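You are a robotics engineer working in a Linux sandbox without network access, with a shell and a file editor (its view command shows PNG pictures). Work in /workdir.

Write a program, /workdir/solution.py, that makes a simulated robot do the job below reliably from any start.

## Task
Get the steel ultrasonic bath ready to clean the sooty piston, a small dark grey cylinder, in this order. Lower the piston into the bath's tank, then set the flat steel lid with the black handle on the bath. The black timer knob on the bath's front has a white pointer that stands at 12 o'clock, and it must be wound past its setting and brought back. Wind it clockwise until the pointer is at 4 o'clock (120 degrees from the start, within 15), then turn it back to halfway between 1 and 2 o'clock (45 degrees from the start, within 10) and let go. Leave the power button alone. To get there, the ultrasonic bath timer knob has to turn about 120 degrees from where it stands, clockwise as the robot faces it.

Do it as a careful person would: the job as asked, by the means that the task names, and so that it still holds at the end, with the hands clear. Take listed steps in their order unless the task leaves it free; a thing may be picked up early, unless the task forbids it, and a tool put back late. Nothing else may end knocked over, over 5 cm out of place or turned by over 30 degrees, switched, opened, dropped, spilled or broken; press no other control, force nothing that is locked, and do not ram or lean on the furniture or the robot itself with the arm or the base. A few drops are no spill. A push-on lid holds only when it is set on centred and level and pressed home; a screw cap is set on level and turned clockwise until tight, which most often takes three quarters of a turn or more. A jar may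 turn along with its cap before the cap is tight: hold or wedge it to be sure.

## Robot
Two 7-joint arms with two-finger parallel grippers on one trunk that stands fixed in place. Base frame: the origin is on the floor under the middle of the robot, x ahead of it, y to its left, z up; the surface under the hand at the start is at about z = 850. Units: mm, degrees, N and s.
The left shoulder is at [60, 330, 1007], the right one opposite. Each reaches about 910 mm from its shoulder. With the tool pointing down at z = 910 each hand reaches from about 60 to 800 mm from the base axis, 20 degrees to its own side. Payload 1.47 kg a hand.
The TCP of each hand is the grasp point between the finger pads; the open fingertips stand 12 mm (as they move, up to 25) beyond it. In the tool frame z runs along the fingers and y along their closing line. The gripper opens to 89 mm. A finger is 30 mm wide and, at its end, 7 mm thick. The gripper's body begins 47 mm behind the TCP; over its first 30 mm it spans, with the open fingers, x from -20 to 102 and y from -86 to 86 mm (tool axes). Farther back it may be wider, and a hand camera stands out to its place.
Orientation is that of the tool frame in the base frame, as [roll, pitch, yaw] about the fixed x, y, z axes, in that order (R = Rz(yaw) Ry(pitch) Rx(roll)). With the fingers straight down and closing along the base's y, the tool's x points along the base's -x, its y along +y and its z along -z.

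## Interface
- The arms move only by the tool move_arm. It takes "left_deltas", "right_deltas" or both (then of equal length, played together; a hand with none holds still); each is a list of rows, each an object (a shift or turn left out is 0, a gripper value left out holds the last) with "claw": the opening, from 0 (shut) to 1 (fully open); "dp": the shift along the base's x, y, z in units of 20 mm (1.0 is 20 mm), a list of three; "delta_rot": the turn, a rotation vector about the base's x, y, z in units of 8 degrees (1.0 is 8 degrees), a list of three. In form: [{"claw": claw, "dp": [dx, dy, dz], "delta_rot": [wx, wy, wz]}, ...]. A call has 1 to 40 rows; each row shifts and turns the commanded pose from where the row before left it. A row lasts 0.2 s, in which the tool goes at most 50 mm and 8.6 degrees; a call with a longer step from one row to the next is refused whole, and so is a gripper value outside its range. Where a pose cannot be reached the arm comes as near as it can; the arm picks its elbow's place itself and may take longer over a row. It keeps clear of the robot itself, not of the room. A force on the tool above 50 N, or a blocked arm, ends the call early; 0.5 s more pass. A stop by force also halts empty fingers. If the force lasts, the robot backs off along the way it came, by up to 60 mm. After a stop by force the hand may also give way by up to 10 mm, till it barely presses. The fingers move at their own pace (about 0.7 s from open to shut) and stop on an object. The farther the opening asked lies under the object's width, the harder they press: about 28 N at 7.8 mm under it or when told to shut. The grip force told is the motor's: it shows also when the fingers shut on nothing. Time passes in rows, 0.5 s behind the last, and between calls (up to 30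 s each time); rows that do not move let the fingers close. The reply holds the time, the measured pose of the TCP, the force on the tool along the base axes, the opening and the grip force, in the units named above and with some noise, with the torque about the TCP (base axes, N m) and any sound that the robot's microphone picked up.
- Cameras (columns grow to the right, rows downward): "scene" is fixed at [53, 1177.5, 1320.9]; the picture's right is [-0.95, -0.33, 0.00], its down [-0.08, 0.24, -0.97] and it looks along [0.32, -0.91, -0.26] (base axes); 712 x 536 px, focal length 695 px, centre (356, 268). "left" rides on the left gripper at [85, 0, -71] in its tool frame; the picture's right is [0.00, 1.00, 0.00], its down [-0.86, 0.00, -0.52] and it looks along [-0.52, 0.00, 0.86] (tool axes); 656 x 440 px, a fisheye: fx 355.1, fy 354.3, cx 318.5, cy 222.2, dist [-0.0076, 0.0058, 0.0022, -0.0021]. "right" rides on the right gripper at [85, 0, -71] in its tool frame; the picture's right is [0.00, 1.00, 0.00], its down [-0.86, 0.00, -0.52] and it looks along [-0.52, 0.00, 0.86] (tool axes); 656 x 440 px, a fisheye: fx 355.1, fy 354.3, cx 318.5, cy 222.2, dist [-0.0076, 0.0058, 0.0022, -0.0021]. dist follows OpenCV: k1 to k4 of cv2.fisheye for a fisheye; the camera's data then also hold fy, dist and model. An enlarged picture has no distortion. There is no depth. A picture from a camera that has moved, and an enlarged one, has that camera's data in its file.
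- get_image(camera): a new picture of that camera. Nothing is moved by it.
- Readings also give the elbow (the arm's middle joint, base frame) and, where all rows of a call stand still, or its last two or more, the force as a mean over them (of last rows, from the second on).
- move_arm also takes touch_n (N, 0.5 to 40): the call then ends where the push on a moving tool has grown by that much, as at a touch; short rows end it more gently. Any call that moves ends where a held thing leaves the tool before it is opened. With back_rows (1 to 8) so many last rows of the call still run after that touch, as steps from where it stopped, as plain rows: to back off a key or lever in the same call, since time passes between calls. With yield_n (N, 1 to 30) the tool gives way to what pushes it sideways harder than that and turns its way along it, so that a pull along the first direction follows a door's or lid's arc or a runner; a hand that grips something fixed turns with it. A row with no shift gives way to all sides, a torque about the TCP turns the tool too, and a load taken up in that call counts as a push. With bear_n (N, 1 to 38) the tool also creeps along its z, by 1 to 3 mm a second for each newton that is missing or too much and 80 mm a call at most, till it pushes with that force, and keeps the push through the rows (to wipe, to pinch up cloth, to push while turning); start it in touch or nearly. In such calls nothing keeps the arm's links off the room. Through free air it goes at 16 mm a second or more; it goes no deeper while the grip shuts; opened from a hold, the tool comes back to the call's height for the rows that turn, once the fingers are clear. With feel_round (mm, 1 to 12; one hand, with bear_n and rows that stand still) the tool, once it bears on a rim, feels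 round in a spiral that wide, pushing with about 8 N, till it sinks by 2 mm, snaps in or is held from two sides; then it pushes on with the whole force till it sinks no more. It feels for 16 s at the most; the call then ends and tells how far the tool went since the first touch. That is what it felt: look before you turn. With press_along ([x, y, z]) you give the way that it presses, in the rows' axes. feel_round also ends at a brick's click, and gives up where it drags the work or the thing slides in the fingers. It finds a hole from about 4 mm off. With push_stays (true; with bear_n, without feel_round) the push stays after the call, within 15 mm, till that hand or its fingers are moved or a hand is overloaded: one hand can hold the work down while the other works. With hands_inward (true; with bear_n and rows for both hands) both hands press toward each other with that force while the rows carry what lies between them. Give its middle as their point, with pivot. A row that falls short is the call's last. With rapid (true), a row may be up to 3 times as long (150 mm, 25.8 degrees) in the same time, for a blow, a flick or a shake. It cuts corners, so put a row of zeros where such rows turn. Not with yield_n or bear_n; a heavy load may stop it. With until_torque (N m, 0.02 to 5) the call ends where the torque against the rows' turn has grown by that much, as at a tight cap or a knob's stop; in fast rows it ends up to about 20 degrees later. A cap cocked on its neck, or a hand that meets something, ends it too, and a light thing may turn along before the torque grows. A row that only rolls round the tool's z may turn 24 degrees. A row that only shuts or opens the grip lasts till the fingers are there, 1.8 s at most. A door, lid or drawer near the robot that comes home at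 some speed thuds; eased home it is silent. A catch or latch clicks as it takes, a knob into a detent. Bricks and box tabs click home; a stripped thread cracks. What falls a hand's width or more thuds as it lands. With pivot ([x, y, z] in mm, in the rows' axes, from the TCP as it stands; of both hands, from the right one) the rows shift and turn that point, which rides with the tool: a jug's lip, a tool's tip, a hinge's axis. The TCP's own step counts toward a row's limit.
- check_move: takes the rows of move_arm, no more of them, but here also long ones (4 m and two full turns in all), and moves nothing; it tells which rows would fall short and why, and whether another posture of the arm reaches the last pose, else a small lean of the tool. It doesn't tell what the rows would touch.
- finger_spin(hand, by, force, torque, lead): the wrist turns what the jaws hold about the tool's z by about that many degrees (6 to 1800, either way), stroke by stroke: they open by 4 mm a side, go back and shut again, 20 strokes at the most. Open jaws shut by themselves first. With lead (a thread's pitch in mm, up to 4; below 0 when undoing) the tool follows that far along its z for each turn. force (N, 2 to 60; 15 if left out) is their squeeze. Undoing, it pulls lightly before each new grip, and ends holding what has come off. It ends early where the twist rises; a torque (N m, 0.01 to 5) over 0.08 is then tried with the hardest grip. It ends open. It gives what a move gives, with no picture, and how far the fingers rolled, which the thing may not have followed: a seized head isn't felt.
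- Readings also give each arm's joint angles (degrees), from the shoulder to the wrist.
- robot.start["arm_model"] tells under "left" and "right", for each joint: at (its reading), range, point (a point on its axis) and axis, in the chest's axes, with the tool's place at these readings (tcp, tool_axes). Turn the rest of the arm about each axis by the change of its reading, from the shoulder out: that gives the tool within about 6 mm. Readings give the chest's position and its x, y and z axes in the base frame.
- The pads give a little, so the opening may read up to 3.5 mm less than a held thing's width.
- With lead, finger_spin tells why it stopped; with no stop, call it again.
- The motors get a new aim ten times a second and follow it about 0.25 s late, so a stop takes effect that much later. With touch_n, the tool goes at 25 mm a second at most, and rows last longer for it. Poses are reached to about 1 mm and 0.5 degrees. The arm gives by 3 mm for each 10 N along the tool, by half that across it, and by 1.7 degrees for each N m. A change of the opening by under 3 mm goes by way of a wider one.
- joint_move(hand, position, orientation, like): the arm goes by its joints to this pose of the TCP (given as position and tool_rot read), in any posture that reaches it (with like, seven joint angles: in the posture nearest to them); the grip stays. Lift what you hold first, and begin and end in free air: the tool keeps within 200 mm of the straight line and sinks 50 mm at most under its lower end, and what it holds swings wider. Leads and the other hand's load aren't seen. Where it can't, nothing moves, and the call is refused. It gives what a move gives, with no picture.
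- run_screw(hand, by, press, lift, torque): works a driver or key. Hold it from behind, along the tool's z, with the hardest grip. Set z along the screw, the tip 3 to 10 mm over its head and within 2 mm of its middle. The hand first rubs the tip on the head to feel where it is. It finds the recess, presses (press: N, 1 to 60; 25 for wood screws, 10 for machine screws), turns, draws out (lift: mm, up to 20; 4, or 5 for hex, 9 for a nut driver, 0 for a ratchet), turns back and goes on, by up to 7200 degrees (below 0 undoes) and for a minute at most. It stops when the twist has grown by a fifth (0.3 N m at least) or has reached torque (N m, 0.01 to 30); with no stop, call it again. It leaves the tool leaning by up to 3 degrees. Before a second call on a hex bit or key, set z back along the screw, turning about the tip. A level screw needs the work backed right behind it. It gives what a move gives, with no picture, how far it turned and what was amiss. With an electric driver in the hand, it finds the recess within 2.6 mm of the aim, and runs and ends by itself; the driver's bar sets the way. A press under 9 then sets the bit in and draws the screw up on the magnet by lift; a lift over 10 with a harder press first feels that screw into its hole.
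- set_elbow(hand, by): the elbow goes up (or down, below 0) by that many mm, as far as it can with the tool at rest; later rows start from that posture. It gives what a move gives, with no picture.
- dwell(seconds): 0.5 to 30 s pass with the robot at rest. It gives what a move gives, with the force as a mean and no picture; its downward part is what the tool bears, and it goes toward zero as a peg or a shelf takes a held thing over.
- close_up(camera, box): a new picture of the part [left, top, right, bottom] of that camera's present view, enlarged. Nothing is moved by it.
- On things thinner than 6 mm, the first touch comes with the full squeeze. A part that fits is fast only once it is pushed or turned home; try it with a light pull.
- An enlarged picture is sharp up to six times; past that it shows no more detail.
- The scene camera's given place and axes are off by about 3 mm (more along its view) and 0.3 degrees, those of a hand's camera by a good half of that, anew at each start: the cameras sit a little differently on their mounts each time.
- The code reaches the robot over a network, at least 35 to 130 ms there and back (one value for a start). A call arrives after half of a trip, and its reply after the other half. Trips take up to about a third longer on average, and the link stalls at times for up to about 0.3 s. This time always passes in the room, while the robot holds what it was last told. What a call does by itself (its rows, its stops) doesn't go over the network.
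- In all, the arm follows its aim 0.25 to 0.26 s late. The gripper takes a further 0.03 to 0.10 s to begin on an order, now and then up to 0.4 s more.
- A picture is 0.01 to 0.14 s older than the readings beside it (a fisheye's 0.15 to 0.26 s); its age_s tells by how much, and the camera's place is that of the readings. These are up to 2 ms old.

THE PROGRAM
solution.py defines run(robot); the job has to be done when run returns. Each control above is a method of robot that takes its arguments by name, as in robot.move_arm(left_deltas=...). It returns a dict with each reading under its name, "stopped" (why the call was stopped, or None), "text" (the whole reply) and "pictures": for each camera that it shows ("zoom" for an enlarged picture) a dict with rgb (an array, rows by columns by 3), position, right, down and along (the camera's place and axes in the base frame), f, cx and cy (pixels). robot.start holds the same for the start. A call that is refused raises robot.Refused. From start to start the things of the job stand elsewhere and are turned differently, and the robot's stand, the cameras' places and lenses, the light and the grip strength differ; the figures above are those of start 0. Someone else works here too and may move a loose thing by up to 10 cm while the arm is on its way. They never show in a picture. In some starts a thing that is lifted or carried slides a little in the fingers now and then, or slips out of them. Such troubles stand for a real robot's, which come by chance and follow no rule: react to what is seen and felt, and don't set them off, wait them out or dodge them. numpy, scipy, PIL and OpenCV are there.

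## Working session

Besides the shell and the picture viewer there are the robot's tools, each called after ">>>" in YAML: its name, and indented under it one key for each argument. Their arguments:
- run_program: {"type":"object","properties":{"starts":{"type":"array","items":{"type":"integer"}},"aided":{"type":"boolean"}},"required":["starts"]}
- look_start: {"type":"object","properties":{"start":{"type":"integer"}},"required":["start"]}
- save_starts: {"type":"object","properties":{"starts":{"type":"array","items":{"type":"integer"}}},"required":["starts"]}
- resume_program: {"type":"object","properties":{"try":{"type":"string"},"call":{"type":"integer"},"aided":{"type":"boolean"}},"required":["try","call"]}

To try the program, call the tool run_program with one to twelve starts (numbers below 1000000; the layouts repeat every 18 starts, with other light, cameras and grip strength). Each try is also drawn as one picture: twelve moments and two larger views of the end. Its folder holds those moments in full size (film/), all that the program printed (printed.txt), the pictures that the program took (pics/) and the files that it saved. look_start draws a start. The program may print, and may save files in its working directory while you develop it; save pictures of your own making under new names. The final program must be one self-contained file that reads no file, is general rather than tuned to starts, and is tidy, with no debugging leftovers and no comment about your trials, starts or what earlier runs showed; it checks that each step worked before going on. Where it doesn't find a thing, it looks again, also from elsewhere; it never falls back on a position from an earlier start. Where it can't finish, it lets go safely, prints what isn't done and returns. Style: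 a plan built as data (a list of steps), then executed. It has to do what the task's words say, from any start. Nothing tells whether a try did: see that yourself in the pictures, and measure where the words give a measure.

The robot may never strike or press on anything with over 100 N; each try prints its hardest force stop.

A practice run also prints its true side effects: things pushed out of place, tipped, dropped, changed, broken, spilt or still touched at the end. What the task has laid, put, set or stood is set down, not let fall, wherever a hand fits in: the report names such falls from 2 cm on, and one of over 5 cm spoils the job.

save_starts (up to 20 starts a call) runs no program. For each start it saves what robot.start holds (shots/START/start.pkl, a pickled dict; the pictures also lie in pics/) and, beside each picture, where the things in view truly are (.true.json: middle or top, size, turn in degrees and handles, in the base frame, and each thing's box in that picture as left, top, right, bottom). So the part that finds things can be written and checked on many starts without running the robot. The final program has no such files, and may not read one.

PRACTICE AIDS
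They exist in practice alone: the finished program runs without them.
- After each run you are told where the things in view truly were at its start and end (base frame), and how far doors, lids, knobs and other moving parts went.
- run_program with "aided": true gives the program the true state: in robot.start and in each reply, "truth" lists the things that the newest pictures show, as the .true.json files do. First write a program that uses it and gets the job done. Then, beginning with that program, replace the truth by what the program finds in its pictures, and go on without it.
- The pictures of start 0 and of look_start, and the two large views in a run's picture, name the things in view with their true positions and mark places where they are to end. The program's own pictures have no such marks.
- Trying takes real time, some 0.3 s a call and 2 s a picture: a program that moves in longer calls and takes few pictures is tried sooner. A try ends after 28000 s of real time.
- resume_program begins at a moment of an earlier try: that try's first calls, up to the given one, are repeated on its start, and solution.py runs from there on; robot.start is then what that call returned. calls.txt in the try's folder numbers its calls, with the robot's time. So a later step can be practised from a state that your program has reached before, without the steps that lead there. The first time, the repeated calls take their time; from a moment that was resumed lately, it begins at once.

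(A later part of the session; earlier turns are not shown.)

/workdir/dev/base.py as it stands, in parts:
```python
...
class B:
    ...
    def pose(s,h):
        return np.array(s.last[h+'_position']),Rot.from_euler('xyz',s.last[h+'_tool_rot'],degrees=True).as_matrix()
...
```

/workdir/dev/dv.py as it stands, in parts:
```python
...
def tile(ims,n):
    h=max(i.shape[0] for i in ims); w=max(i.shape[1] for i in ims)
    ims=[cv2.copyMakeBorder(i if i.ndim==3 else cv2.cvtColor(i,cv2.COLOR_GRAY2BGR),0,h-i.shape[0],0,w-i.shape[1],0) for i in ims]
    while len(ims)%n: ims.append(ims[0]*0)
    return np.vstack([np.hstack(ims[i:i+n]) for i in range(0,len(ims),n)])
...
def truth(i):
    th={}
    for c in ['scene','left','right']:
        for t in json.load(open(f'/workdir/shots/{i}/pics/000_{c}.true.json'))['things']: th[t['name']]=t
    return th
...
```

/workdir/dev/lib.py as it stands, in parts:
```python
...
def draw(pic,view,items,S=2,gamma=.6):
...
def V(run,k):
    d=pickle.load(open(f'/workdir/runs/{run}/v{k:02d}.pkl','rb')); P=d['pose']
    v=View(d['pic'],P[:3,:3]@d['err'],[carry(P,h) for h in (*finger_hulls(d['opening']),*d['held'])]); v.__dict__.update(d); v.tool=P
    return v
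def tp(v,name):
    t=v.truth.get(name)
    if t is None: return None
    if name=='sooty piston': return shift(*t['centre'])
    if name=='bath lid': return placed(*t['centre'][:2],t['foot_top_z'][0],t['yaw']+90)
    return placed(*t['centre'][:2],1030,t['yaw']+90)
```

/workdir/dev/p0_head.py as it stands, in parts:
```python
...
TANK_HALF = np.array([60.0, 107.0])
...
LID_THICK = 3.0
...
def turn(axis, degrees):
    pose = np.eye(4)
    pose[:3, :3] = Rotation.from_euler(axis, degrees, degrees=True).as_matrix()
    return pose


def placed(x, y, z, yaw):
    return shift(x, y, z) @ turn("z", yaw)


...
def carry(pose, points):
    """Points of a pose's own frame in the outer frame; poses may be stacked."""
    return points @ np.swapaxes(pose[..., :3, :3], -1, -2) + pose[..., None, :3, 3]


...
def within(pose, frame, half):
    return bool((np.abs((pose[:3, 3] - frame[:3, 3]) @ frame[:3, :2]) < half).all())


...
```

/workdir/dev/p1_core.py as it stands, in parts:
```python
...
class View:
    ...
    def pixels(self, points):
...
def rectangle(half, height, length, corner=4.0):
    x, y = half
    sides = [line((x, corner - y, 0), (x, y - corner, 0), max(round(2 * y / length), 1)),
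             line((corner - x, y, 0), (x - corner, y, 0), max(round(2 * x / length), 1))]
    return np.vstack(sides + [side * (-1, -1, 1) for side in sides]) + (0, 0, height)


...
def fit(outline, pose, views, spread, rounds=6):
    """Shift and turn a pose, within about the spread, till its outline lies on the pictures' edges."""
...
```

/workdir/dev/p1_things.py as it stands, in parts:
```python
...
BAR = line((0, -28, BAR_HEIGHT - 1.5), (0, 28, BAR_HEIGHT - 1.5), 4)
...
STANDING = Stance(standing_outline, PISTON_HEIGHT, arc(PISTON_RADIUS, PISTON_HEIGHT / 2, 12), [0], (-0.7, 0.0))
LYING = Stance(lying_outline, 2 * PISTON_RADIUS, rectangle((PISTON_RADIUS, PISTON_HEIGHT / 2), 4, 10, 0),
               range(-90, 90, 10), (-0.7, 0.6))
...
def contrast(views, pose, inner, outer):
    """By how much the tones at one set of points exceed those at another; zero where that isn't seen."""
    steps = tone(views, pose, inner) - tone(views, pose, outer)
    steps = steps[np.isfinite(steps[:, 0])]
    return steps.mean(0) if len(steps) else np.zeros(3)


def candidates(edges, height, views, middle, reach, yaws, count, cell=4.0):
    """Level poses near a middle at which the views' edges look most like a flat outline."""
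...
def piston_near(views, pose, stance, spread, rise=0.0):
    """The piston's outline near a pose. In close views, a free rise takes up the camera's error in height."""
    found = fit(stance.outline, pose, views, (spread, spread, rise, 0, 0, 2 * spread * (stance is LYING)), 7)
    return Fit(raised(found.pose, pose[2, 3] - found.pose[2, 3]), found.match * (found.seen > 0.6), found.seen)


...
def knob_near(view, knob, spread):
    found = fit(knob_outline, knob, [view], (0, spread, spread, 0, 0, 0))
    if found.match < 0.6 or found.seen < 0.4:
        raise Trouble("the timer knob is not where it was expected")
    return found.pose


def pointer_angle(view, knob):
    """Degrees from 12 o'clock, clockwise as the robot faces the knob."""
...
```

```bash
cd /workdir; cut -c1-175 runs/009_start0/log.txt | sed -n 8,135p
```

```text
    ok cpu 2.0 bath [648.9 157. ] -0.7 thing [229.1   8.5 873.5] 
# pick up the piston
    11.4 r joint 0  [ 359.5 -270.  1149.9] F [ 0.3 -0.5 -0.3] w 89.0 q [ 11 -31   0 115   0  96   0]  
    14.7 r move_ 13  [ 170.3 -629.9 1149.7] F [-0.3  0.7  0.9] w 89.0 q [-21 -36 -31 112 -17  99  21]  
    18.1 l joint 0  [ 229.2    7.7 1139.6] F [-0.8 -0.4  0.4] w 88.6 q [ 60 -32   1 121   1  77  -1]  
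    check every row is in reach
    way left ('piston', 40.0, 0) clear 13.6 cost 0.13
    20.2 l move_ 7  [229.1   7.5 971.6] F [ 0.4  0.7 -0.2] w 88.6 q [ 59 -31   3 148   2  50  -1]  
  view 2
    fit standing [229.5   7.5 868.6] yaw 0.0 tilt 0.0 m 0.82 s 1.00
    21.5 l move_ 1  [229.1   7.4 971.7] F [0.8 0.3 0.3] w 66.0 q [ 59 -31   3 148   2  50  -1]  
    22.7 l move_ 3  [229.5   7.4 937. ] F [ 0.5 -0.1  0.2] w 66.0 q [ 59 -28   4 152   2  43  -1]  
    25.0 l move_ 8 5.0 [229.5   7.2 897. ] F [-0.3  1.2  0.8] w 66.0 q [ 58 -24   4 156   2  34  -1]  
  view 3
    fit standing [229.4   7.6 869.1] yaw 0.0 tilt 0.0 m 0.81 s 1.00
    26.9 l move_ 1  [229.5   7.4 896.8] F [0.  0.3 0. ] w 40.0 q [ 58 -24   4 156   2  34  -1]  
    28.0 l dwell 0  [229.5   7.4 896.8] F [-0.4 -0.7  1.3] w 40.0 q [ 58 -24   4 156   2  34  -1]  
    30.7 l move_ 9  [ 230.9    7.4 1101.2] F [ 0.  -0.3 -0.4] w 0.0 q [ 59 -32   3 128   1  71  -1] stopped in row 9 (left hand): the held thing left the tool; the commanded p
!! it slipped out of the left hand
    31.8 l dwell 0  [ 230.9    7.4 1101.1] F [-0.8 -0.4  0. ] w 0.0 q [ 59 -32   3 128   1  71  -1]  
    33.0 l move_ 1  [ 230.9    7.4 1101.1] F [ 0.1  0.  -0.8] w 51.7 q [ 59 -32   3 128   1  71  -1]  
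    34.7 l move_ 5  [ 226.5   15.3 1139.8] F [ 0.   0.  -0.3] w 51.7 q [ 58 -33   3 122   1  78  -2]  
    35.9 l move_ 1  [ 226.5   15.3 1139.8] F [-0.1 -0.4  0.2] w 88.8 q [ 58 -33   3 122   1  78  -2]  
# find the piston
    37.2 l joint 0  [ 202.5   60.6 1220.5] F [-0.3  0.3 -0.6] w 88.8 q [ 60 -42   1 116   1  87  -1]  
    38.3 l dwell 0  [ 202.6   60.4 1220. ] F [ 0.  -0.1  0.4] w 88.8 q [ 60 -42   1 116   1  87  -1]  
  view 4
    ok cpu 1.4 bath [648.9 157. ] -0.7 thing [231.8   6.8 873.5] 
# pick up the piston
    42.8 l joint 0  [ 232.     6.5 1140.2] F [ 0.  -0.5  1. ] w 88.8 q [ 59 -31   2 121   1  77  -1]  
    check every row is in reach
    way left ('piston', 40.0, 0) clear 13.6 cost 0.13
    45.0 l move_ 7  [232.8   6.1 970.4] F [-0.7 -0.1 -0.5] w 88.8 q [ 60 -30   2 148   2  49  -2]  
  view 5
    fit standing [231.9   7.  868.8] yaw 0.0 tilt 0.0 m 0.84 s 1.00
    46.5 l move_ 1  [232.8   6.1 970.6] F [ 0.5 -0.1  0. ] w 66.3 q [ 60 -30   2 148   2  49  -2]  
    47.8 l move_ 3  [232.7   6.8 936.2] F [-0.2  0.4  0.1] w 66.3 q [ 59 -27   2 152   2  42  -2]  
    50.0 l move_ 8 5.0 [232.4   7.  896.1] F [-0.3 -0.1 -0.3] w 66.3 q [ 59 -23   3 156   2  34  -2]  
  view 6
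    fit standing [231.7   7.2 869.6] yaw 0.0 tilt 0.0 m 0.85 s 1.00
    51.4 l move_ 1  [232.4   6.8 896.5] F [-0.2  0.1 -0.4] w 39.6 q [ 59 -23   3 156   2  34  -2]  
    52.5 l dwell 0  [232.4   6.8 896.5] F [0.5 0.3 0.5] w 39.6 q [ 59 -23   3 156   2  34  -2]  
    55.0 l move_ 9  [ 231.2    7.  1101.6] F [ 0.5  0.  -0.7] w 39.6 q [ 59 -32   2 128   2  71  -1]  
    ok cpu 2.2 bath [648.9 157. ] -0.7 thing [231.7   7.2 873.5] 
# lower the piston into the tank
    58.0 l move_ 18  [ 496.   156.5 1099.9] F [ 0.1  0.4 -1.4] w 0.0 q [ 35 -11 -10 110  -7  70  25] stopped in row 13 (left hand): the held thing left the tool; the commanded
!! it slipped out of the left hand
    59.1 l dwell 0  [ 494.6  156.2 1100.6] F [ 0.2 -0.1  0.4] w 0.0 q [ 35 -12 -10 110  -7  70  25]  
    60.8 l move_ 1  [ 494.6  156.2 1100.6] F [ 0.   0.4 -0.5] w 52.3 q [ 35 -12 -10 110  -7  70  25]  
    62.4 l move_ 5  [ 486.8  156.  1140.3] F [ 0.9 -0.4 -1. ] w 52.3 q [ 35 -12  -9 104  -7  76  25]  
    63.6 l move_ 1  [ 486.8  156.  1140.3] F [-0.3  0.4  0.2] w 88.7 q [ 35 -12  -9 104  -7  76  25]  
# see the piston in the tank
    65.7 l move_ 7  [ 633.5  156.8 1101.5] F [ 0.2 -0.5 -0.3] w 88.7 q [ 30  10 -12  90  -4  63  19]  
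  view 7
    67.8 l move_ 6  [ 498.7  158.6 1139.7] F [-0.4  0.1 -0.7] w 88.7 q [ 33 -10  -8 103  -7  75  25]  
    fit bath [ 650.3  159.1 1030. ] yaw -0.4 tilt 0.0 m 0.99 s 0.80
!! the piston is not to be seen in the tank
    69.5 l dwell 0  [ 498.7  158.5 1139.9] F [-0.1 -0.3  0.5] w 88.7 q [ 33 -10  -8 103  -7  75  25]  
    70.4 l move_ 1  [ 498.7  158.5 1139.9] F [-0.6  0.8  0.4] w 88.7 q [ 33 -10  -8 103  -7  75  25]  
    71.2 l move_ 1  [ 498.7  158.5 1139.9] F [ 0.7  0.7 -0.7] w 88.7 q [ 33 -10  -8 103  -7  75  25]  
# find the bath
    72.7 l joint 0  [ 507.2  186.4 1219.7] F [ 0.4  0.  -0.4] w 88.7 q [ 17 -16   0 100   0  73   0]  
    73.8 l dwell 0  [ 507.1  186.4 1219.8] F [-0.5  0.6 -0.5] w 88.7 q [ 17 -16   0 100   0  73   0]  
  view 8
    77.2 l joint 0  [ 465.1   90.9 1219.8] F [-0.2  0.   1.5] w 88.7 q [ 31 -24   0 112   0  58   0]  
    78.3 l dwell 0  [ 465.1   91.3 1220.1] F [-0.3  0.2 -0.9] w 88.7 q [ 31 -24   0 112   0  58   0]  
  view 9
    ok cpu 4.7 bath [650.4 158.8] -0.3 thing [231.7   7.2 873.5] 
# find the piston
    83.2 l joint 0  [ 439.1  178.7 1219.8] F [-0.4 -0.2 -1.2] w 88.7 q [ 21 -24   0 104   0  80   0]  
    84.3 l dwell 0  [ 439.   178.4 1219.8] F [-0.4  0.3  0.6] w 88.7 q [ 21 -23   0 104   0  81   0]  
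  view 10
    ok cpu 2.4 bath [650.4 158.8] -0.3 thing [381.8  73.8 870. ] lying
# pick up the piston
    88.7 l joint 0  [ 382.9   74.  1140.7] F [0.5 0.5 0.3] w 88.7 q [ 38 -22   0 114   1  75  -2]  
    check every row is in reach
    way left ('piston', 47.0, 0) clear 8.8 cost 0.13
    91.7 l move_ 7  [382.   71.8 964.1] F [0.2 0.1 0.6] w 88.7 q [ 37 -20   1 141   1  45  -2]  
  view 11
    fit lying [379.5  74.7 862.9] yaw -37.7 tilt 0.0 m 0.86 s 1.00
    92.9 l move_ 1  [382.1  71.8 964.1] F [-0.7  0.1 -0.7] w 72.8 q [ 37 -20   1 141   1  45  -2]  
    94.1 l move_ 3  [379.4  74.4 928.5] F [ 0.1 -0.3 -0.4] w 72.8 q [ 36 -17   2 146   0  39   1]  
    96.4 l move_ 8 5.0 [379.1  73.4 888.5] F [-0.2  0.1 -0.3] w 72.8 q [ 36 -13   3 149   0  31   1]  
  view 12
    fit lying [380.3  73.9 866.1] yaw -39.1 tilt 0.0 m 0.90 s 1.00
    98.4 l move_ 1  [379.6  72.9 889. ] F [-0.1  1.   1. ] w 46.5 q [ 36 -13   3 149   0  31   1]  
    99.5 l dwell 0  [379.6  72.9 889. ] F [ 0.7 -0.5 -0.1] w 46.5 q [ 36 -13   3 149   0  31   1]  
   101.9 l move_ 9  [ 380.8   72.9 1097.5] F [ 0.2 -0.4 -0.4] w 46.5 q [ 38 -24   1 122   0  68   0]  
    ok cpu 1.2 bath [650.4 158.8] -0.3 thing [380.3  73.9 870. ] lying
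# lower the piston into the tank
   104.9 l move_ 12  [ 636.8  158.9 1096.8] F [ 0.4  0.  -0.6] w 46.5 q [22 10 -4 89 -6 63 20]  
  view 13
    fit bath [ 650.5  159.2 1030. ] yaw -0.4 tilt 0.0 m 0.97 s 0.69
   112.0 l move_ 31 5.0 [673.  158.9 955.4] F [ 0.1  0.1 -0.2] w 46.5 q [20 24 -4 91 -3 53 18]  
   114.2 l move_ 13 3 [675.2 158.7 949.2] F [ 0.8 -0.2  0. ] w 46.5 q [20 24 -4 91 -3 52 18] stopped in row 8 (left hand): the force on the tool changed by as much as was aske
   115.2 l move_ 1  [675.2 158.7 949.1] F [-0.3  0.2  0.1] w 61.2 q [20 24 -4 91 -3 52 18]  
   118.5 l move_ 13  [ 636.7  159.5 1097.9] F [ 0.1 -0.6 -0.6] w 61.2 q [22 10 -3 90 -6 62 19]  
   119.9 l move_ 1  [ 636.9  159.5 1097.4] F [1.3 0.  0. ] w 88.9 q [21 10 -3 90 -6 62 19]  
    ok cpu 0.1 bath [650.5 159.2] -0.4 thing [380.3  73.9 870. ] lying
# see the piston in the tank
  view 14
   121.9 l move_ 6  [ 501.9  160.5 1139.8] F [-0.5  0.  -0.2] w 88.9 q [ 24 -10   0 103  -5  75  24]  
    fit bath [ 650.2  159.2 1030. ] yaw -0.3 tilt 0.0 m 0.98 s 0.78
    fit lying [687.6 159.9 930. ] yaw 2.3 tilt 0.0 m 0.58 s 1.00
!! the piston is not to be seen in the tank
   123.5 l dwell 0  [ 502.   160.5 1139.7] F [-0.1  0.2 -0.4] w 88.9 q [ 24 -10   0 103  -5  75  24]  
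   124.4 l move_ 1  [ 502.   160.5 1139.6] F [-0.2 -0.3  1. ] w 88.9 q [ 24 -10   0 103  -5  75  24]  
   125.2 l move_ 1  [ 502.1  160.6 1139.6] F [-0.3  0.3  0.3] w 88.9 q [ 24 -10   0 103  -5  75  24]  
# find the bath
   126.6 l joint 0  [ 507.8  186.3 1220.7] F [ 0.4 -0.2  0. ] w 88.9 q [ 18 -16   0 100   0  73   0]  
   127.7 l dwell 0  [ 507.8  186.2 1220.4] F [ 0.  -0.1  0. ] w 88.9 q [ 18 -16   0 100   0  73   0]  
  view 15
   131.2 l joint 0  [ 465.2   91.2 1219.6] F [-0.8  0.8 -0.7] w 88.9 q [ 30 -23   0 112   0  59   0]  
   132.3 l dwell 0  [ 465.2   91.5 1219.9] F [ 0.2  0.5 -0.3] w 88.9 q [ 30 -23   0 112   0  59   0]  
  view 16
    ok cpu 4.4 bath [650.6 159. ] -0.5 thing [380.3  73.9 870. ] lying
# find the piston
   136.8 l joint 0  [ 333.5  111.3 1219.5] F [-0.1 -0.1 -0.6] w 88.9 q [ 38 -34   1 111   1  84  -1]  
   137.9 l dwell 0  [ 333.7  111.3 1219.7] F [-0.2 -0.9  0.5] w 88.9 q [ 38 -34   1 111   1  84  -1]  
  view 17
    ok cpu 2.0 bath [650.6 159. ] -0.5 thing [255.9 389.9 870. ] lying
# pick up the piston
   143.7 l joint 0  [ 255.3  389.8 1139.9] F [-0.1  0.5 -1.2] w 88.9 q [-26 -38  11 119  -3 112 146]  
    check every row is in reach
    way left ('piston', 40.0, 1) clear 8.5 cost 0.33
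   145.9 l move_ 7  [255.8 390.4 965.2] F [ 0.3 -0.3 -0.5] w 88.9 q [-26 -42  14 151   0  86 148]  
  view 18
    fit lying [253.5 398.2 870.7] yaw 74.0 tilt 0.0 m 0.31 s 1.00
```

View /workdir/runs/009_start0/film.png

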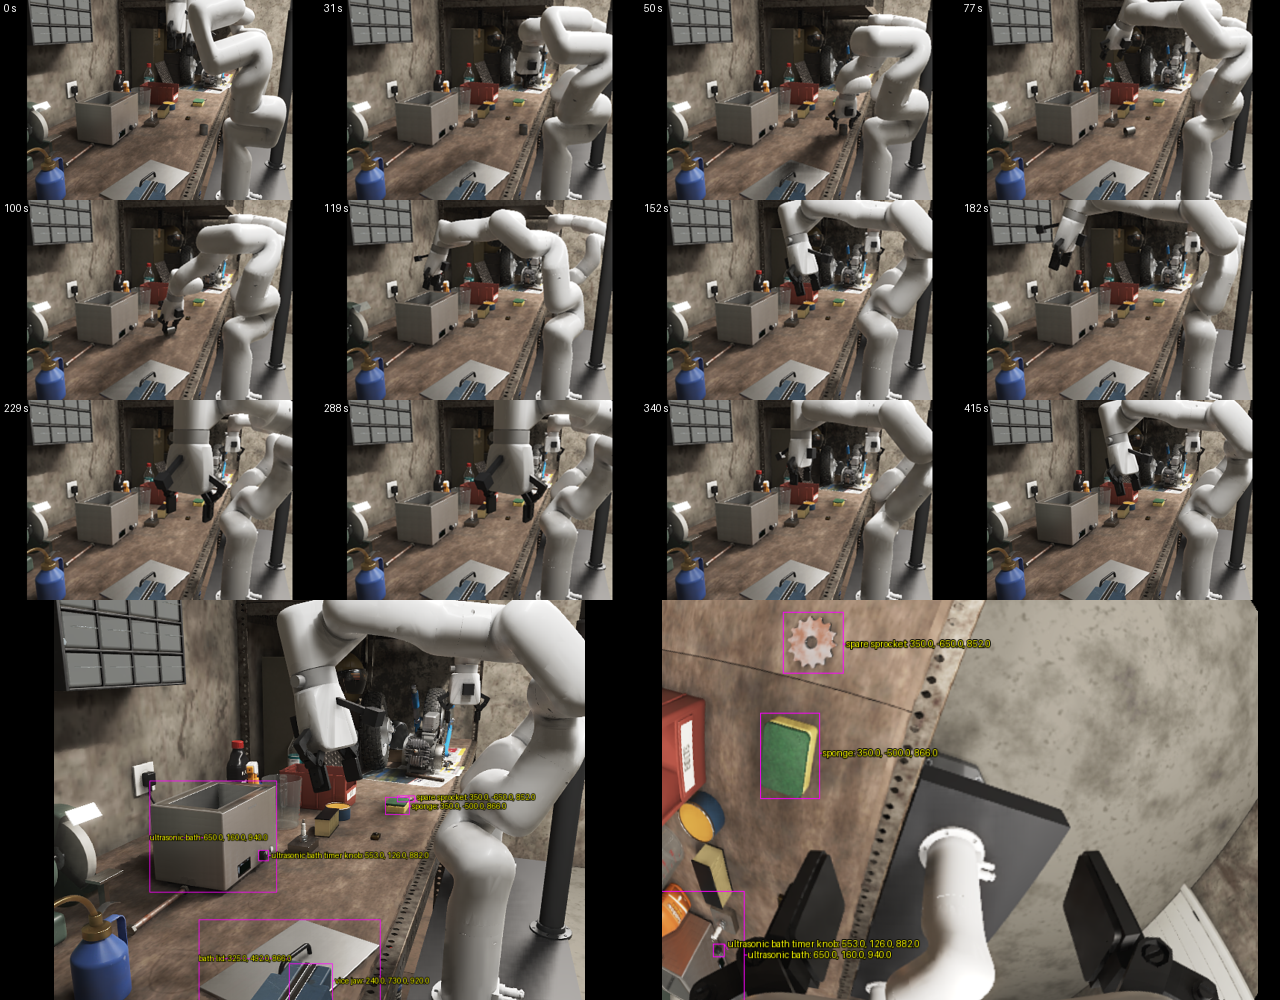

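```bash
cd /workdir/dev; grep -n -A7 '# see the lid' ../runs/009_start4/log.txt ../runs/009_start10/log.txt | grep -E 'view|fit' | cut -c1-150; cat > t10.py <<'E'
from lib import *
import re
ims=[]
v=V('009_start0',14); print(v.truth['sooty piston']); ims.append(draw(v.pic,v,[(lying_outline,placed(*v.truth['sooty piston']['centre'],0),(0,255,0))],S=1))
v=V('009_start0',7); ims.append(draw(v.pic,v,[],S=1))
for run in ('009_start4','009_start10'):
  for k in range(60):
    if not os.path.exists(f'/workdir/runs/{run}/v{k:02d}.pkl'): break
    v=V(run,k)
    if 'see the lid' in v.step:
        p=tp(v,'bath lid'); f=fit(lid_outline,v.bath,[v],(10,10,0,0,0,3)); print(run,k,p[:3,3],f.pose[:3,3],f[1:],contrast([v],f.pose,BAR,rectangle((30,55),LID_THICK,20)))
        ims.append(draw(v.pic,v,[(lid_outline,f.pose,(0,255,0))],S=1))
cv2.imwrite('/tmp/a.png',tile(ims[:6],2))
E
python t10.py
```

```text
../runs/009_start4/log.txt-71-  view 8
../runs/009_start4/log.txt-72-    fit lid [ 756.   -38.7 1030. ] yaw 1.0 tilt 0.0 m 0.82 s 0.98
../runs/009_start10/log.txt-73-  view 9
../runs/009_start10/log.txt-74-    fit lid [ 496.   710.8 1030. ] yaw 44.4 tilt 0.0 m 0.70 s 0.77
../runs/009_start10/log.txt-110-  view 13
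../runs/009_start10/log.txt-111-    fit lid [ 490.5  715.8 1030. ] yaw 45.2 tilt 0.0 m 0.96 s 0.83
../runs/009_start10/log.txt-147-  view 17
../runs/009_start10/log.txt-148-    fit lid [ 489.5  716.  1030. ] yaw 45.3 tilt 0.0 m 0.90 s 0.79
../runs/009_start10/log.txt-200-  view 23
../runs/009_start10/log.txt-201-    fit lid [ 491.6  715.3 1030. ] yaw 45.2 tilt 0.0 m 0.95 s 0.81
{'name': 'sooty piston', 'centre': [676.0, 158.0, 930.0], 'size': [40.0, 40.0, 47.0], 'yaw': 180.0, 'tilt': 90, 'foot_top_z': [903.0, 957.0]}
009_start4 8 [ 752.  -40. 1030.] [ 756.01  -38.67 1030.  ] (np.float64(0.8223248111440781), np.float64(0.9791666666666666)) [-0.03 -0.09 -0.03]
009_start10 9 [ 472.  733. 1030.] [ 496.02  710.78 1030.  ] (np.float64(0.7020796875695925), np.float64(0.7708333333333334)) [ 0.1  -0.02 -0.02]
009_start10 13 [ 488.  713. 1030.] [ 490.48  715.79 1030.  ] (np.float64(0.9587717839649745), np.float64(0.8333333333333334)) [-0.04 -0.07 -0.02]
009_start10 17 [ 488.  714. 1030.] [ 489.51  715.95 1030.  ] (np.float64(0.901988496905879), np.float64(0.7916666666666666)) [ 0.16 -0.07 -0.03]
009_start10 23 [ 489.  712. 1030.] [ 491.59  715.34 1030.  ] (np.float64(0.9459230624712429), np.float64(0.8125)) [-0.18 -0.06 -0.02]
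```

View /tmp/a.png

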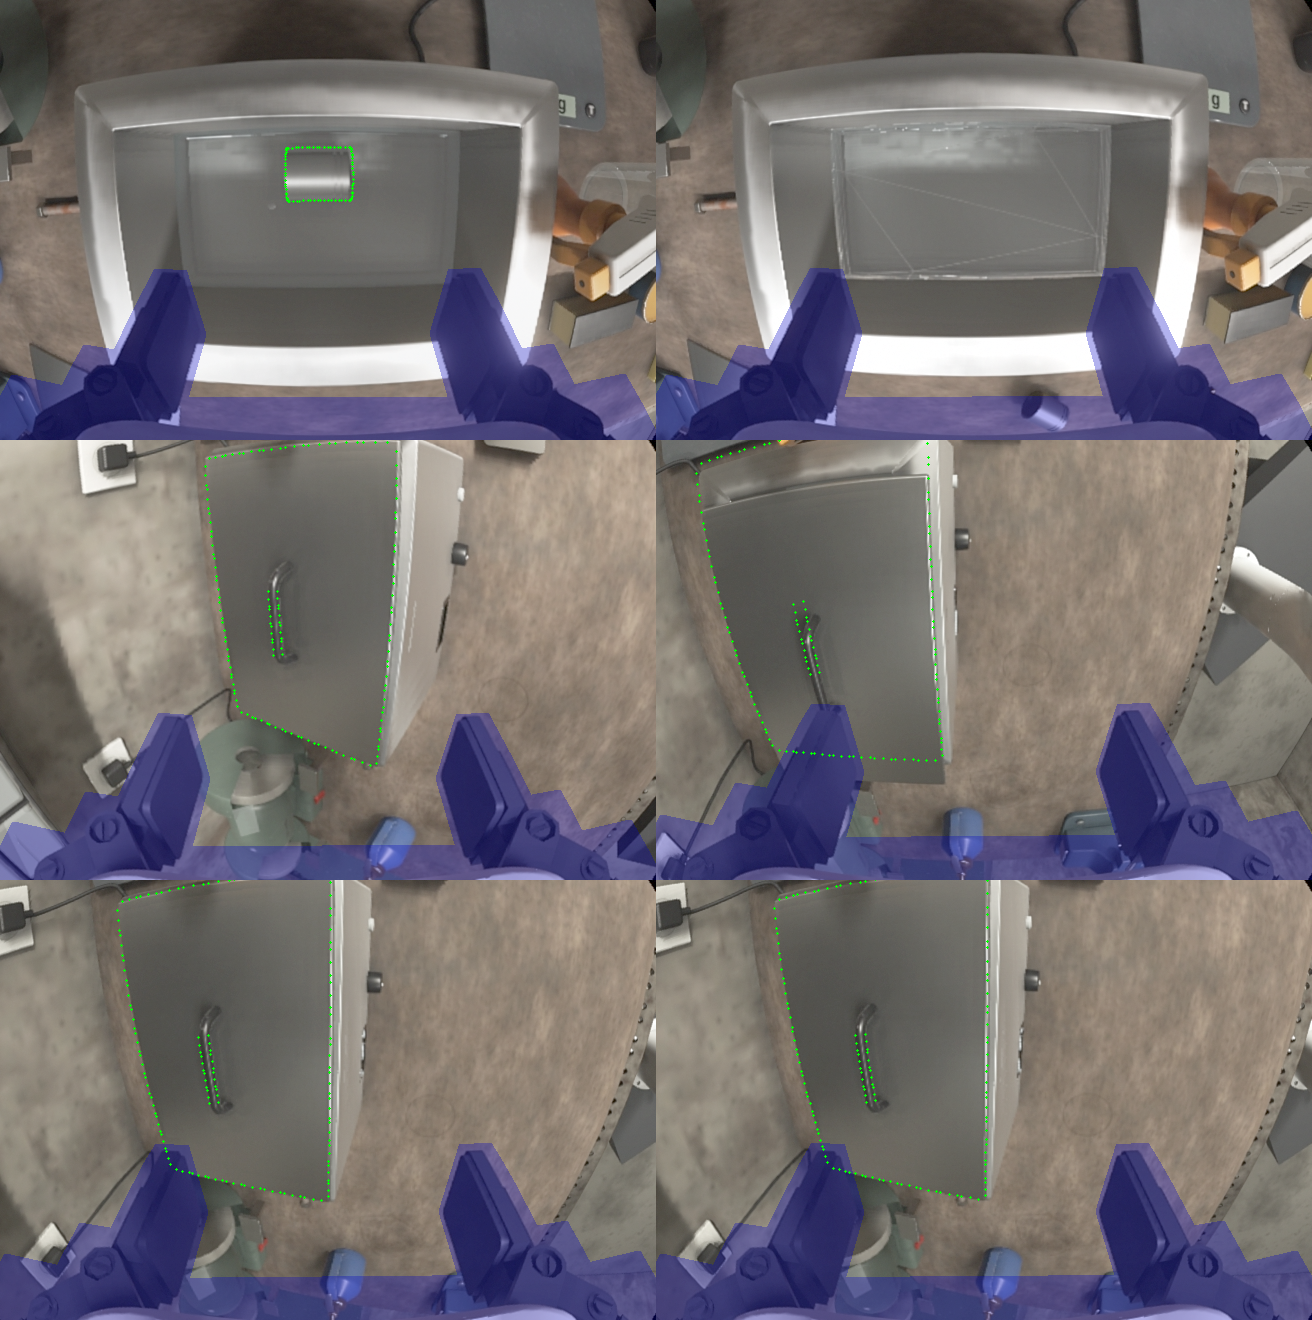

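```bash
cd /workdir/dev; cut -c1-175 ../runs/009_start10/log.txt | sed -n '44,78p;200,260p'; cat > t10.py <<'E'
from lib import *
for k in (6,7,8,9):
    v=V('009_start10',k); t=v.truth.get('bath lid'); print(k,v.step,t)
for k in (7,14):
  v=V('009_start0',k)
  for st in (STANDING,LYING):
    r=[piston_near([v],p,st,8) for p in candidates(st.plan_view,910+st.height/2,[v],v.bath[:2,3],(120,120),st.yaws,30,3.) if within(p,v.bath,TANK_HALF-12)]
    print(k,sorted([(round(f.match,2),f.pose[:2,3].round().tolist()) for f in r if within(f.pose,v.bath,TANK_HALF-12)])[::-1][:4])
E
python t10.py
```

```text
    57.3 l joint 0  [ 275.   508.4 1220.1] F [0.2 0.5 0.4] w 88.9 q [-38 -44  -1 116  -1  91   1]  
    58.4 l dwell 0  [ 274.9  509.  1219.9] F [-0.6 -0.1  0.4] w 88.9 q [-38 -44  -1 116  -1  91   1]  
  view 6
    ok cpu 6.6 bath [487.6 714.6] 44.8 thing [182.4 609.2 850. ] 
# pick up the lid
    65.1 l joint 0  [ 206.1  600.6 1140.2] F [0.2 0.1 0.7] w 88.9 q [-58 -31  -2 117  -1  94 -80]  
    check every row is in reach
    way left ('lid', 0, -90) clear 131.5 cost 0.03
    67.0 l move_ 6  [205.8 599.7 990.2] F [ 1.   0.1 -0.7] w 88.9 q [-58 -34  -3 143  -2  70 -80]  
  view 7
    fit lid [183.4 608.8 850. ] yaw 69.9 tilt 0.0 m 1.00 s 0.83
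    68.5 l move_ 1  [205.7 599.8 990.2] F [ 0.5 -0.9  0.2] w 23.7 q [-58 -34  -3 143  -2  70 -80]  
    70.0 l move_ 4  [183.5 607.6 920.2] F [-0.2  0.5  1.7] w 23.7 q [-59 -31  -6 153  -4  57 -83]  
    72.5 l move_ 10 5.0 [183.9 608.9 880.9] F [-0.4 -0.1  0.3] w 23.7 q [-59 -26  -8 157  -5  49 -83]  
  view 8
    fit lid [183.3 608.4 850. ] yaw 70.0 tilt 0.0 m 0.99 s 0.50
    73.7 l move_ 1  [184.1 609.2 881. ] F [-0.5  0.1  3.2] w 7.5 q [-59 -26  -8 157  -4  49 -83]  
    74.8 l dwell 0  [184.1 609.2 881. ] F [-0.2  0.   3.5] w 7.5 q [-59 -26  -8 157  -5  49 -83]  
    76.4 l move_ 5  [183.5 608.6 905.6] F [ 0.  -0.1 -1.3] w 7.5 q [-60 -29  -6 154  -4  54 -83]  
    ok cpu 1.4 bath [487.6 714.6] 44.8 thing [183.4 608.8 850. ] 
# set the lid on the bath
    82.0 l move_ 25  [ 471.2  732.1 1089.9] F [ 0.1 -0.2 -2.4] w 7.9 q [-47  21   3  69  -1  89 -89]  
    83.9 l move_ 13 3 [ 471.5  732.4 1075.4] F [ 0.1  0.2 -1. ] w 7.9 q [-46  20   3  73  -1  86 -89] stopped in row 7 (left hand): the force on the tool changed by as much as
    85.0 l move_ 1  [ 471.6  732.4 1075.6] F [-0.4 -0.2  1.1] w 24.2 q [-46  20   3  73  -1  86 -89]  
    86.6 l move_ 5  [ 471.2  732.1 1115.4] F [-0.4  0.2 -0.1] w 24.2 q [-46  23   3  62  -1  94 -89]  
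    88.8 l move_ 8  [ 427.6  618.9 1175.7] F [-0.4  0.4  0.8] w 24.2 q [-42   2   4  80   0  98 -83]  
    90.0 l move_ 1  [ 427.6  619.  1175.7] F [ 0.7  0.6 -0.2] w 88.9 q [-42   2   4  80   0  98 -83]  
    ok cpu 0.0 bath [487.6 714.6] 44.8 thing [183.4 608.8 850. ] 
# see the lid square on the bath
  view 9
    fit lid [ 496.   710.8 1030. ] yaw 44.4 tilt 0.0 m 0.70 s 0.77
!! the lid is not to be seen square on the bath
    91.2 l dwell 0  [ 427.6  619.  1175.7] F [1.  0.2 0.1] w 88.9 q [-42   2   4  80   0  98 -83]  
    92.0 l move_ 1  [ 427.6  619.  1175.7] F [0.2 0.2 0.3] w 88.9 q [-42   2   4  80   0  98 -83]  
    92.8 l move_ 1  [ 427.6  619.  1175.7] F [-0.3  0.2 -0.1] w 88.9 q [-42   2   4  80   0  98 -83]  
  view 23
    fit lid [ 491.6  715.3 1030. ] yaw 45.2 tilt 0.0 m 0.95 s 0.81
    ok cpu 0.1 bath [487.6 714.6] 44.8 thing [ 487.7  716.9 1030. ] 
# reach the timer knob
   210.5 l joint 0  [ 356.1  536.5 1140. ] F [-0.2 -0.8  0. ] w 88.6 q [ -15  -52  -10  143  -26   54 -150]  
    check every row is in reach
    way left ('knob', 52) clear 12.0 cost 0.04
   213.2 l move_ 9  [395.  574.5 892.7] F [1.  0.4 0.5] w 88.6 q [ -69  -16   21  159  -72   -7 -108]  
  view 24
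    fit bath [ 489.1  709.8 1030. ] yaw 43.6 tilt 0.0 m 0.99 s 0.27
    fit knob [447.9 625.4 882.3] yaw 43.6 tilt 0.0 m 0.99 s 1.00
   214.6 l move_ 1  [394.9 574.6 892.7] F [ 0.3 -0.4  0.1] w 31.7 q [ -69  -16   21  159  -72   -7 -108]  
   217.4 l move_ 11 5.0 [426.3 603.6 892.2] F [-0.1 -0.5  0.1] w 31.7 q [ -80   -7   32  149  -78   -6 -103]  
    ok cpu 0.5 bath [489.1 709.8] 43.6 thing [447.9 625.4 882.3] 
# wind the knob to 4 o'clock
  view 25
    fit knob [447.9 625.4 882.3] yaw 43.6 tilt 0.0 m 1.00 s 1.00
    fit pointer [447.9 625.4 882.3] yaw 43.6 tilt 0.7 m 0.90 s 1.00
    pointer 0.7 0.0
   221.0 l move_ 14  [423.7 605.9 892.8] F [ 0.6 -0.2  0.5] w 31.7 q [ -92    2   33  149  -78  -25 -104]  
   222.0 l move_ 1  [423.  606.9 892.3] F [-1.6  1.  -0.2] w 22.9 q [ -92    2   33  149  -78  -25 -104]  
   223.1 l dwell 0  [423.  606.9 892.3] F [-3.   1.5  0.3] w 22.9 q [ -92    2   33  149  -78  -24 -104]  
   226.6 l move_ 14  [427.9 601.4 892.4] F [-2.   1.8  0. ] w 22.9 q [ -81  -11   46  148  -79   15 -103]  
   227.6 l move_ 1  [428.8 600.4 892.4] F [0.3 0.  0.5] w 31.8 q [ -81  -11   46  148  -78   15 -103]  
  view 26
    fit knob [448.  625.3 881.6] yaw 43.6 tilt 0.0 m 0.99 s 1.00
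    fit pointer [448.  625.3 881.6] yaw 43.6 tilt 42.0 m 0.97 s 1.00
    pointer 42.0 39.6
   231.2 l move_ 14  [423.6 605.9 892.2] F [ 0.7  0.2 -0.8] w 31.8 q [ -88    2   29  149  -78  -25 -104]  
   232.2 l move_ 1  [423.1 606.7 891.8] F [-3.1  1.   0.5] w 22.8 q [ -88    2   29  149  -78  -24 -104]  
   233.2 l dwell 0  [423.1 606.7 891.8] F [-2.8  1.8 -0.6] w 22.8 q [ -88    2   29  149  -78  -24 -104]  
   236.7 l move_ 14  [427.8 601.6 891.6] F [-1.5  2.2  0.2] w 22.8 q [ -78  -10   42  148  -78   15 -104]  
   237.7 l move_ 1  [428.5 600.3 891.9] F [ 0.3  0.2 -0.1] w 31.6 q [ -78  -10   42  148  -78   14 -104]  
  view 27
    fit knob [448.1 625.2 881.8] yaw 43.6 tilt 0.0 m 0.99 s 1.00
    fit pointer [448.1 625.2 881.8] yaw 43.6 tilt 82.0 m 0.95 s 0.95
    pointer 82.0 78.8
   241.3 l move_ 14  [423.8 605.2 892.3] F [ 0.3  0.3 -0.1] w 31.6 q [ -84    1   26  148  -79  -24 -103]  
   242.3 l move_ 1  [422.3 606.5 892. ] F [-2.2  2.4 -0.5] w 22.8 q [ -84    1   25  149  -79  -24 -103]  
   243.4 l dwell 0  [422.3 606.5 892. ] F [-2.   1.2 -0.6] w 22.8 q [ -84    1   25  149  -79  -24 -103]  
   246.8 l move_ 14  [427.3 601.3 892.1] F [-3.   2.3 -0.1] w 22.8 q [ -78  -10   42  148  -78   14 -104]  click
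   247.8 l move_ 1  [428.  600.2 892. ] F [0.1 0.  0.7] w 31.4 q [ -78  -10   42  148  -78   14 -104]  
  view 28
    fit knob [448.1 625.2 881.8] yaw 43.6 tilt 0.0 m 0.98 s 0.86
    fit pointer [448.1 625.2 881.8] yaw 43.6 tilt 122.4 m 0.92 s 0.90
    pointer 122.4 117.7
    ok cpu 0.5 bath [489.1 709.8] 43.6 thing [447.9 625.4 882.3] 
# turn the knob back to its setting
  view 29
    fit knob [448.2 625.1 881.9] yaw 43.6 tilt 0.0 m 0.98 s 0.86
    fit pointer [448.2 625.1 881.9] yaw 43.6 tilt 122.2 m 0.93 s 0.95
    pointer 122.2 117.7
   251.7 l move_ 14  [428.6 600.6 892. ] F [-0.1  0.2  0.3] w 31.4 q [ -78  -10   42  148  -78   15 -104]  
   252.7 l move_ 1  [427.3 601.6 892.4] F [-1.8  1.6  1. ] w 22.8 q [ -78  -10   42  148  -78   15 -104]  
   253.8 l dwell 0  [427.3 601.6 892.4] F [-2.4  1.   1.4] w 22.8 q [ -78  -10   42  148  -78   15 -104]  
   257.2 l move_ 14  [422.7 606.6 892.5] F [-2.2  2.9 -0.6] w 22.8 q [ -86    1   27  149  -78  -24 -104]  click
   258.2 l move_ 1  [423.3 605.  892.2] F [ 1.1 -0.1  0.1] w 32.2 q [ -86    1   27  149  -77  -25 -106]  
  view 30
    fit knob [447.8 625.6 882.2] yaw 43.6 tilt 0.0 m 1.00 s 0.86
    fit pointer [447.8 625.5 882.2] yaw 43.6 tilt 81.3 m 0.97 s 0.90
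    pointer 81.3 77.5
6 find the lid {'name': 'bath lid', 'centre': [183.0, 607.0, 866.0], 'size': [262.0, 168.0, 31.0], 'yaw': -20.0, 'tilt': 0, 'foot_top_z': [850.0, 881.0], 'handles': [[183.0, 607.0, 876.0]]}
7 pick up the lid {'name': 'bath lid', 'centre': [183.0, 607.0, 866.0], 'size': [262.0, 168.0, 31.0], 'yaw': -20.0, 'tilt': 0, 'foot_top_z': [850.0, 881.0], 'handles': [[183.0, 607.0, 876.0]]}
8 pick up the lid {'name': 'bath lid', 'centre': [183.0, 607.0, 865.0], 'size': [262.0, 168.0, 31.0], 'yaw': -20.0, 'tilt': 0, 'foot_top_z': [850.0, 881.0], 'handles': [[183.0, 607.0, 876.0]]}
9 see the lid square on the bath {'name': 'bath lid', 'centre': [472.0, 733.0, 1046.0], 'size': [262.0, 168.0, 31.0], 'yaw': -45.0, 'tilt': 0, 'foot_top_z': [1030.0, 1061.0], 'handles': [[472.0, 733.0, 1056.0]]}
7 [(np.float64(0.33), [684.0, 78.0]), (np.float64(0.33), [616.0, 241.0]), (np.float64(0.32), [615.0, 78.0]), (np.float64(0.26), [616.0, 164.0])]
7 [(np.float64(0.46), [607.0, 84.0]), (np.float64(0.45), [617.0, 250.0]), (np.float64(0.41), [686.0, 70.0]), (np.float64(0.39), [652.0, 70.0])]
14 [(np.float64(0.39), [687.0, 161.0]), (np.float64(0.36), [687.0, 158.0]), (np.float64(0.3), [697.0, 115.0]), (np.float64(0.28), [697.0, 78.0])]
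14 [(np.float64(0.59), [688.0, 160.0]), (np.float64(0.42), [654.0, 159.0]), (np.float64(0.34), [607.0, 79.0]), (np.float64(0.33), [647.0, 160.0])]
```

```bash
cd /workdir/dev; cat > t10.py <<'E'
from lib import *
ims=[]
for k in (24,25,26,27,28,30,31,32):
    v=V('009_start10',k); t=v.truth['ultrasonic bath timer knob']; 
    knob=knob_near(v,v.thing,6); a=pointer_angle(v,knob); print(k,a,t['now'])
    u=v.pixels(carry(knob,np.array([[-10.,0,0]])))[0].astype(int); im=draw(v.pic,v,[(pointer_outline,knob@turn('x',t['now']),(0,255,0))],S=3)
    ims.append(cv2.copyMakeBorder(im,180,180,180,180,0)[u[1]*3:u[1]*3+360,u[0]*3:u[0]*3+360].copy())
print(t)
cv2.imwrite('/tmp/a.png',tile(ims,4))
E
python t10.py
```

```text
24 -0.2289067028001739 0.0
25 0.7952688033247881 0.0
26 41.91219540702453 39.6
27 81.95767062906236 78.8
28 121.93680901584702 117.7
30 81.08411312925705 77.5
31 44.62308543859966 40.2
32 43.869513764099395 40.2
{'name': 'ultrasonic bath timer knob', 'centre': [443.0, 622.0, 882.0], 'handles': [[442.0, 620.0, 882.0]], 'moves': 'turns', 'axis': [0.71, 0.71, 0.0], 'pivot': [449.0, 628.0, 882.0], 'now': 40.2, 'shut_open': [0.0, 270.0]}
```

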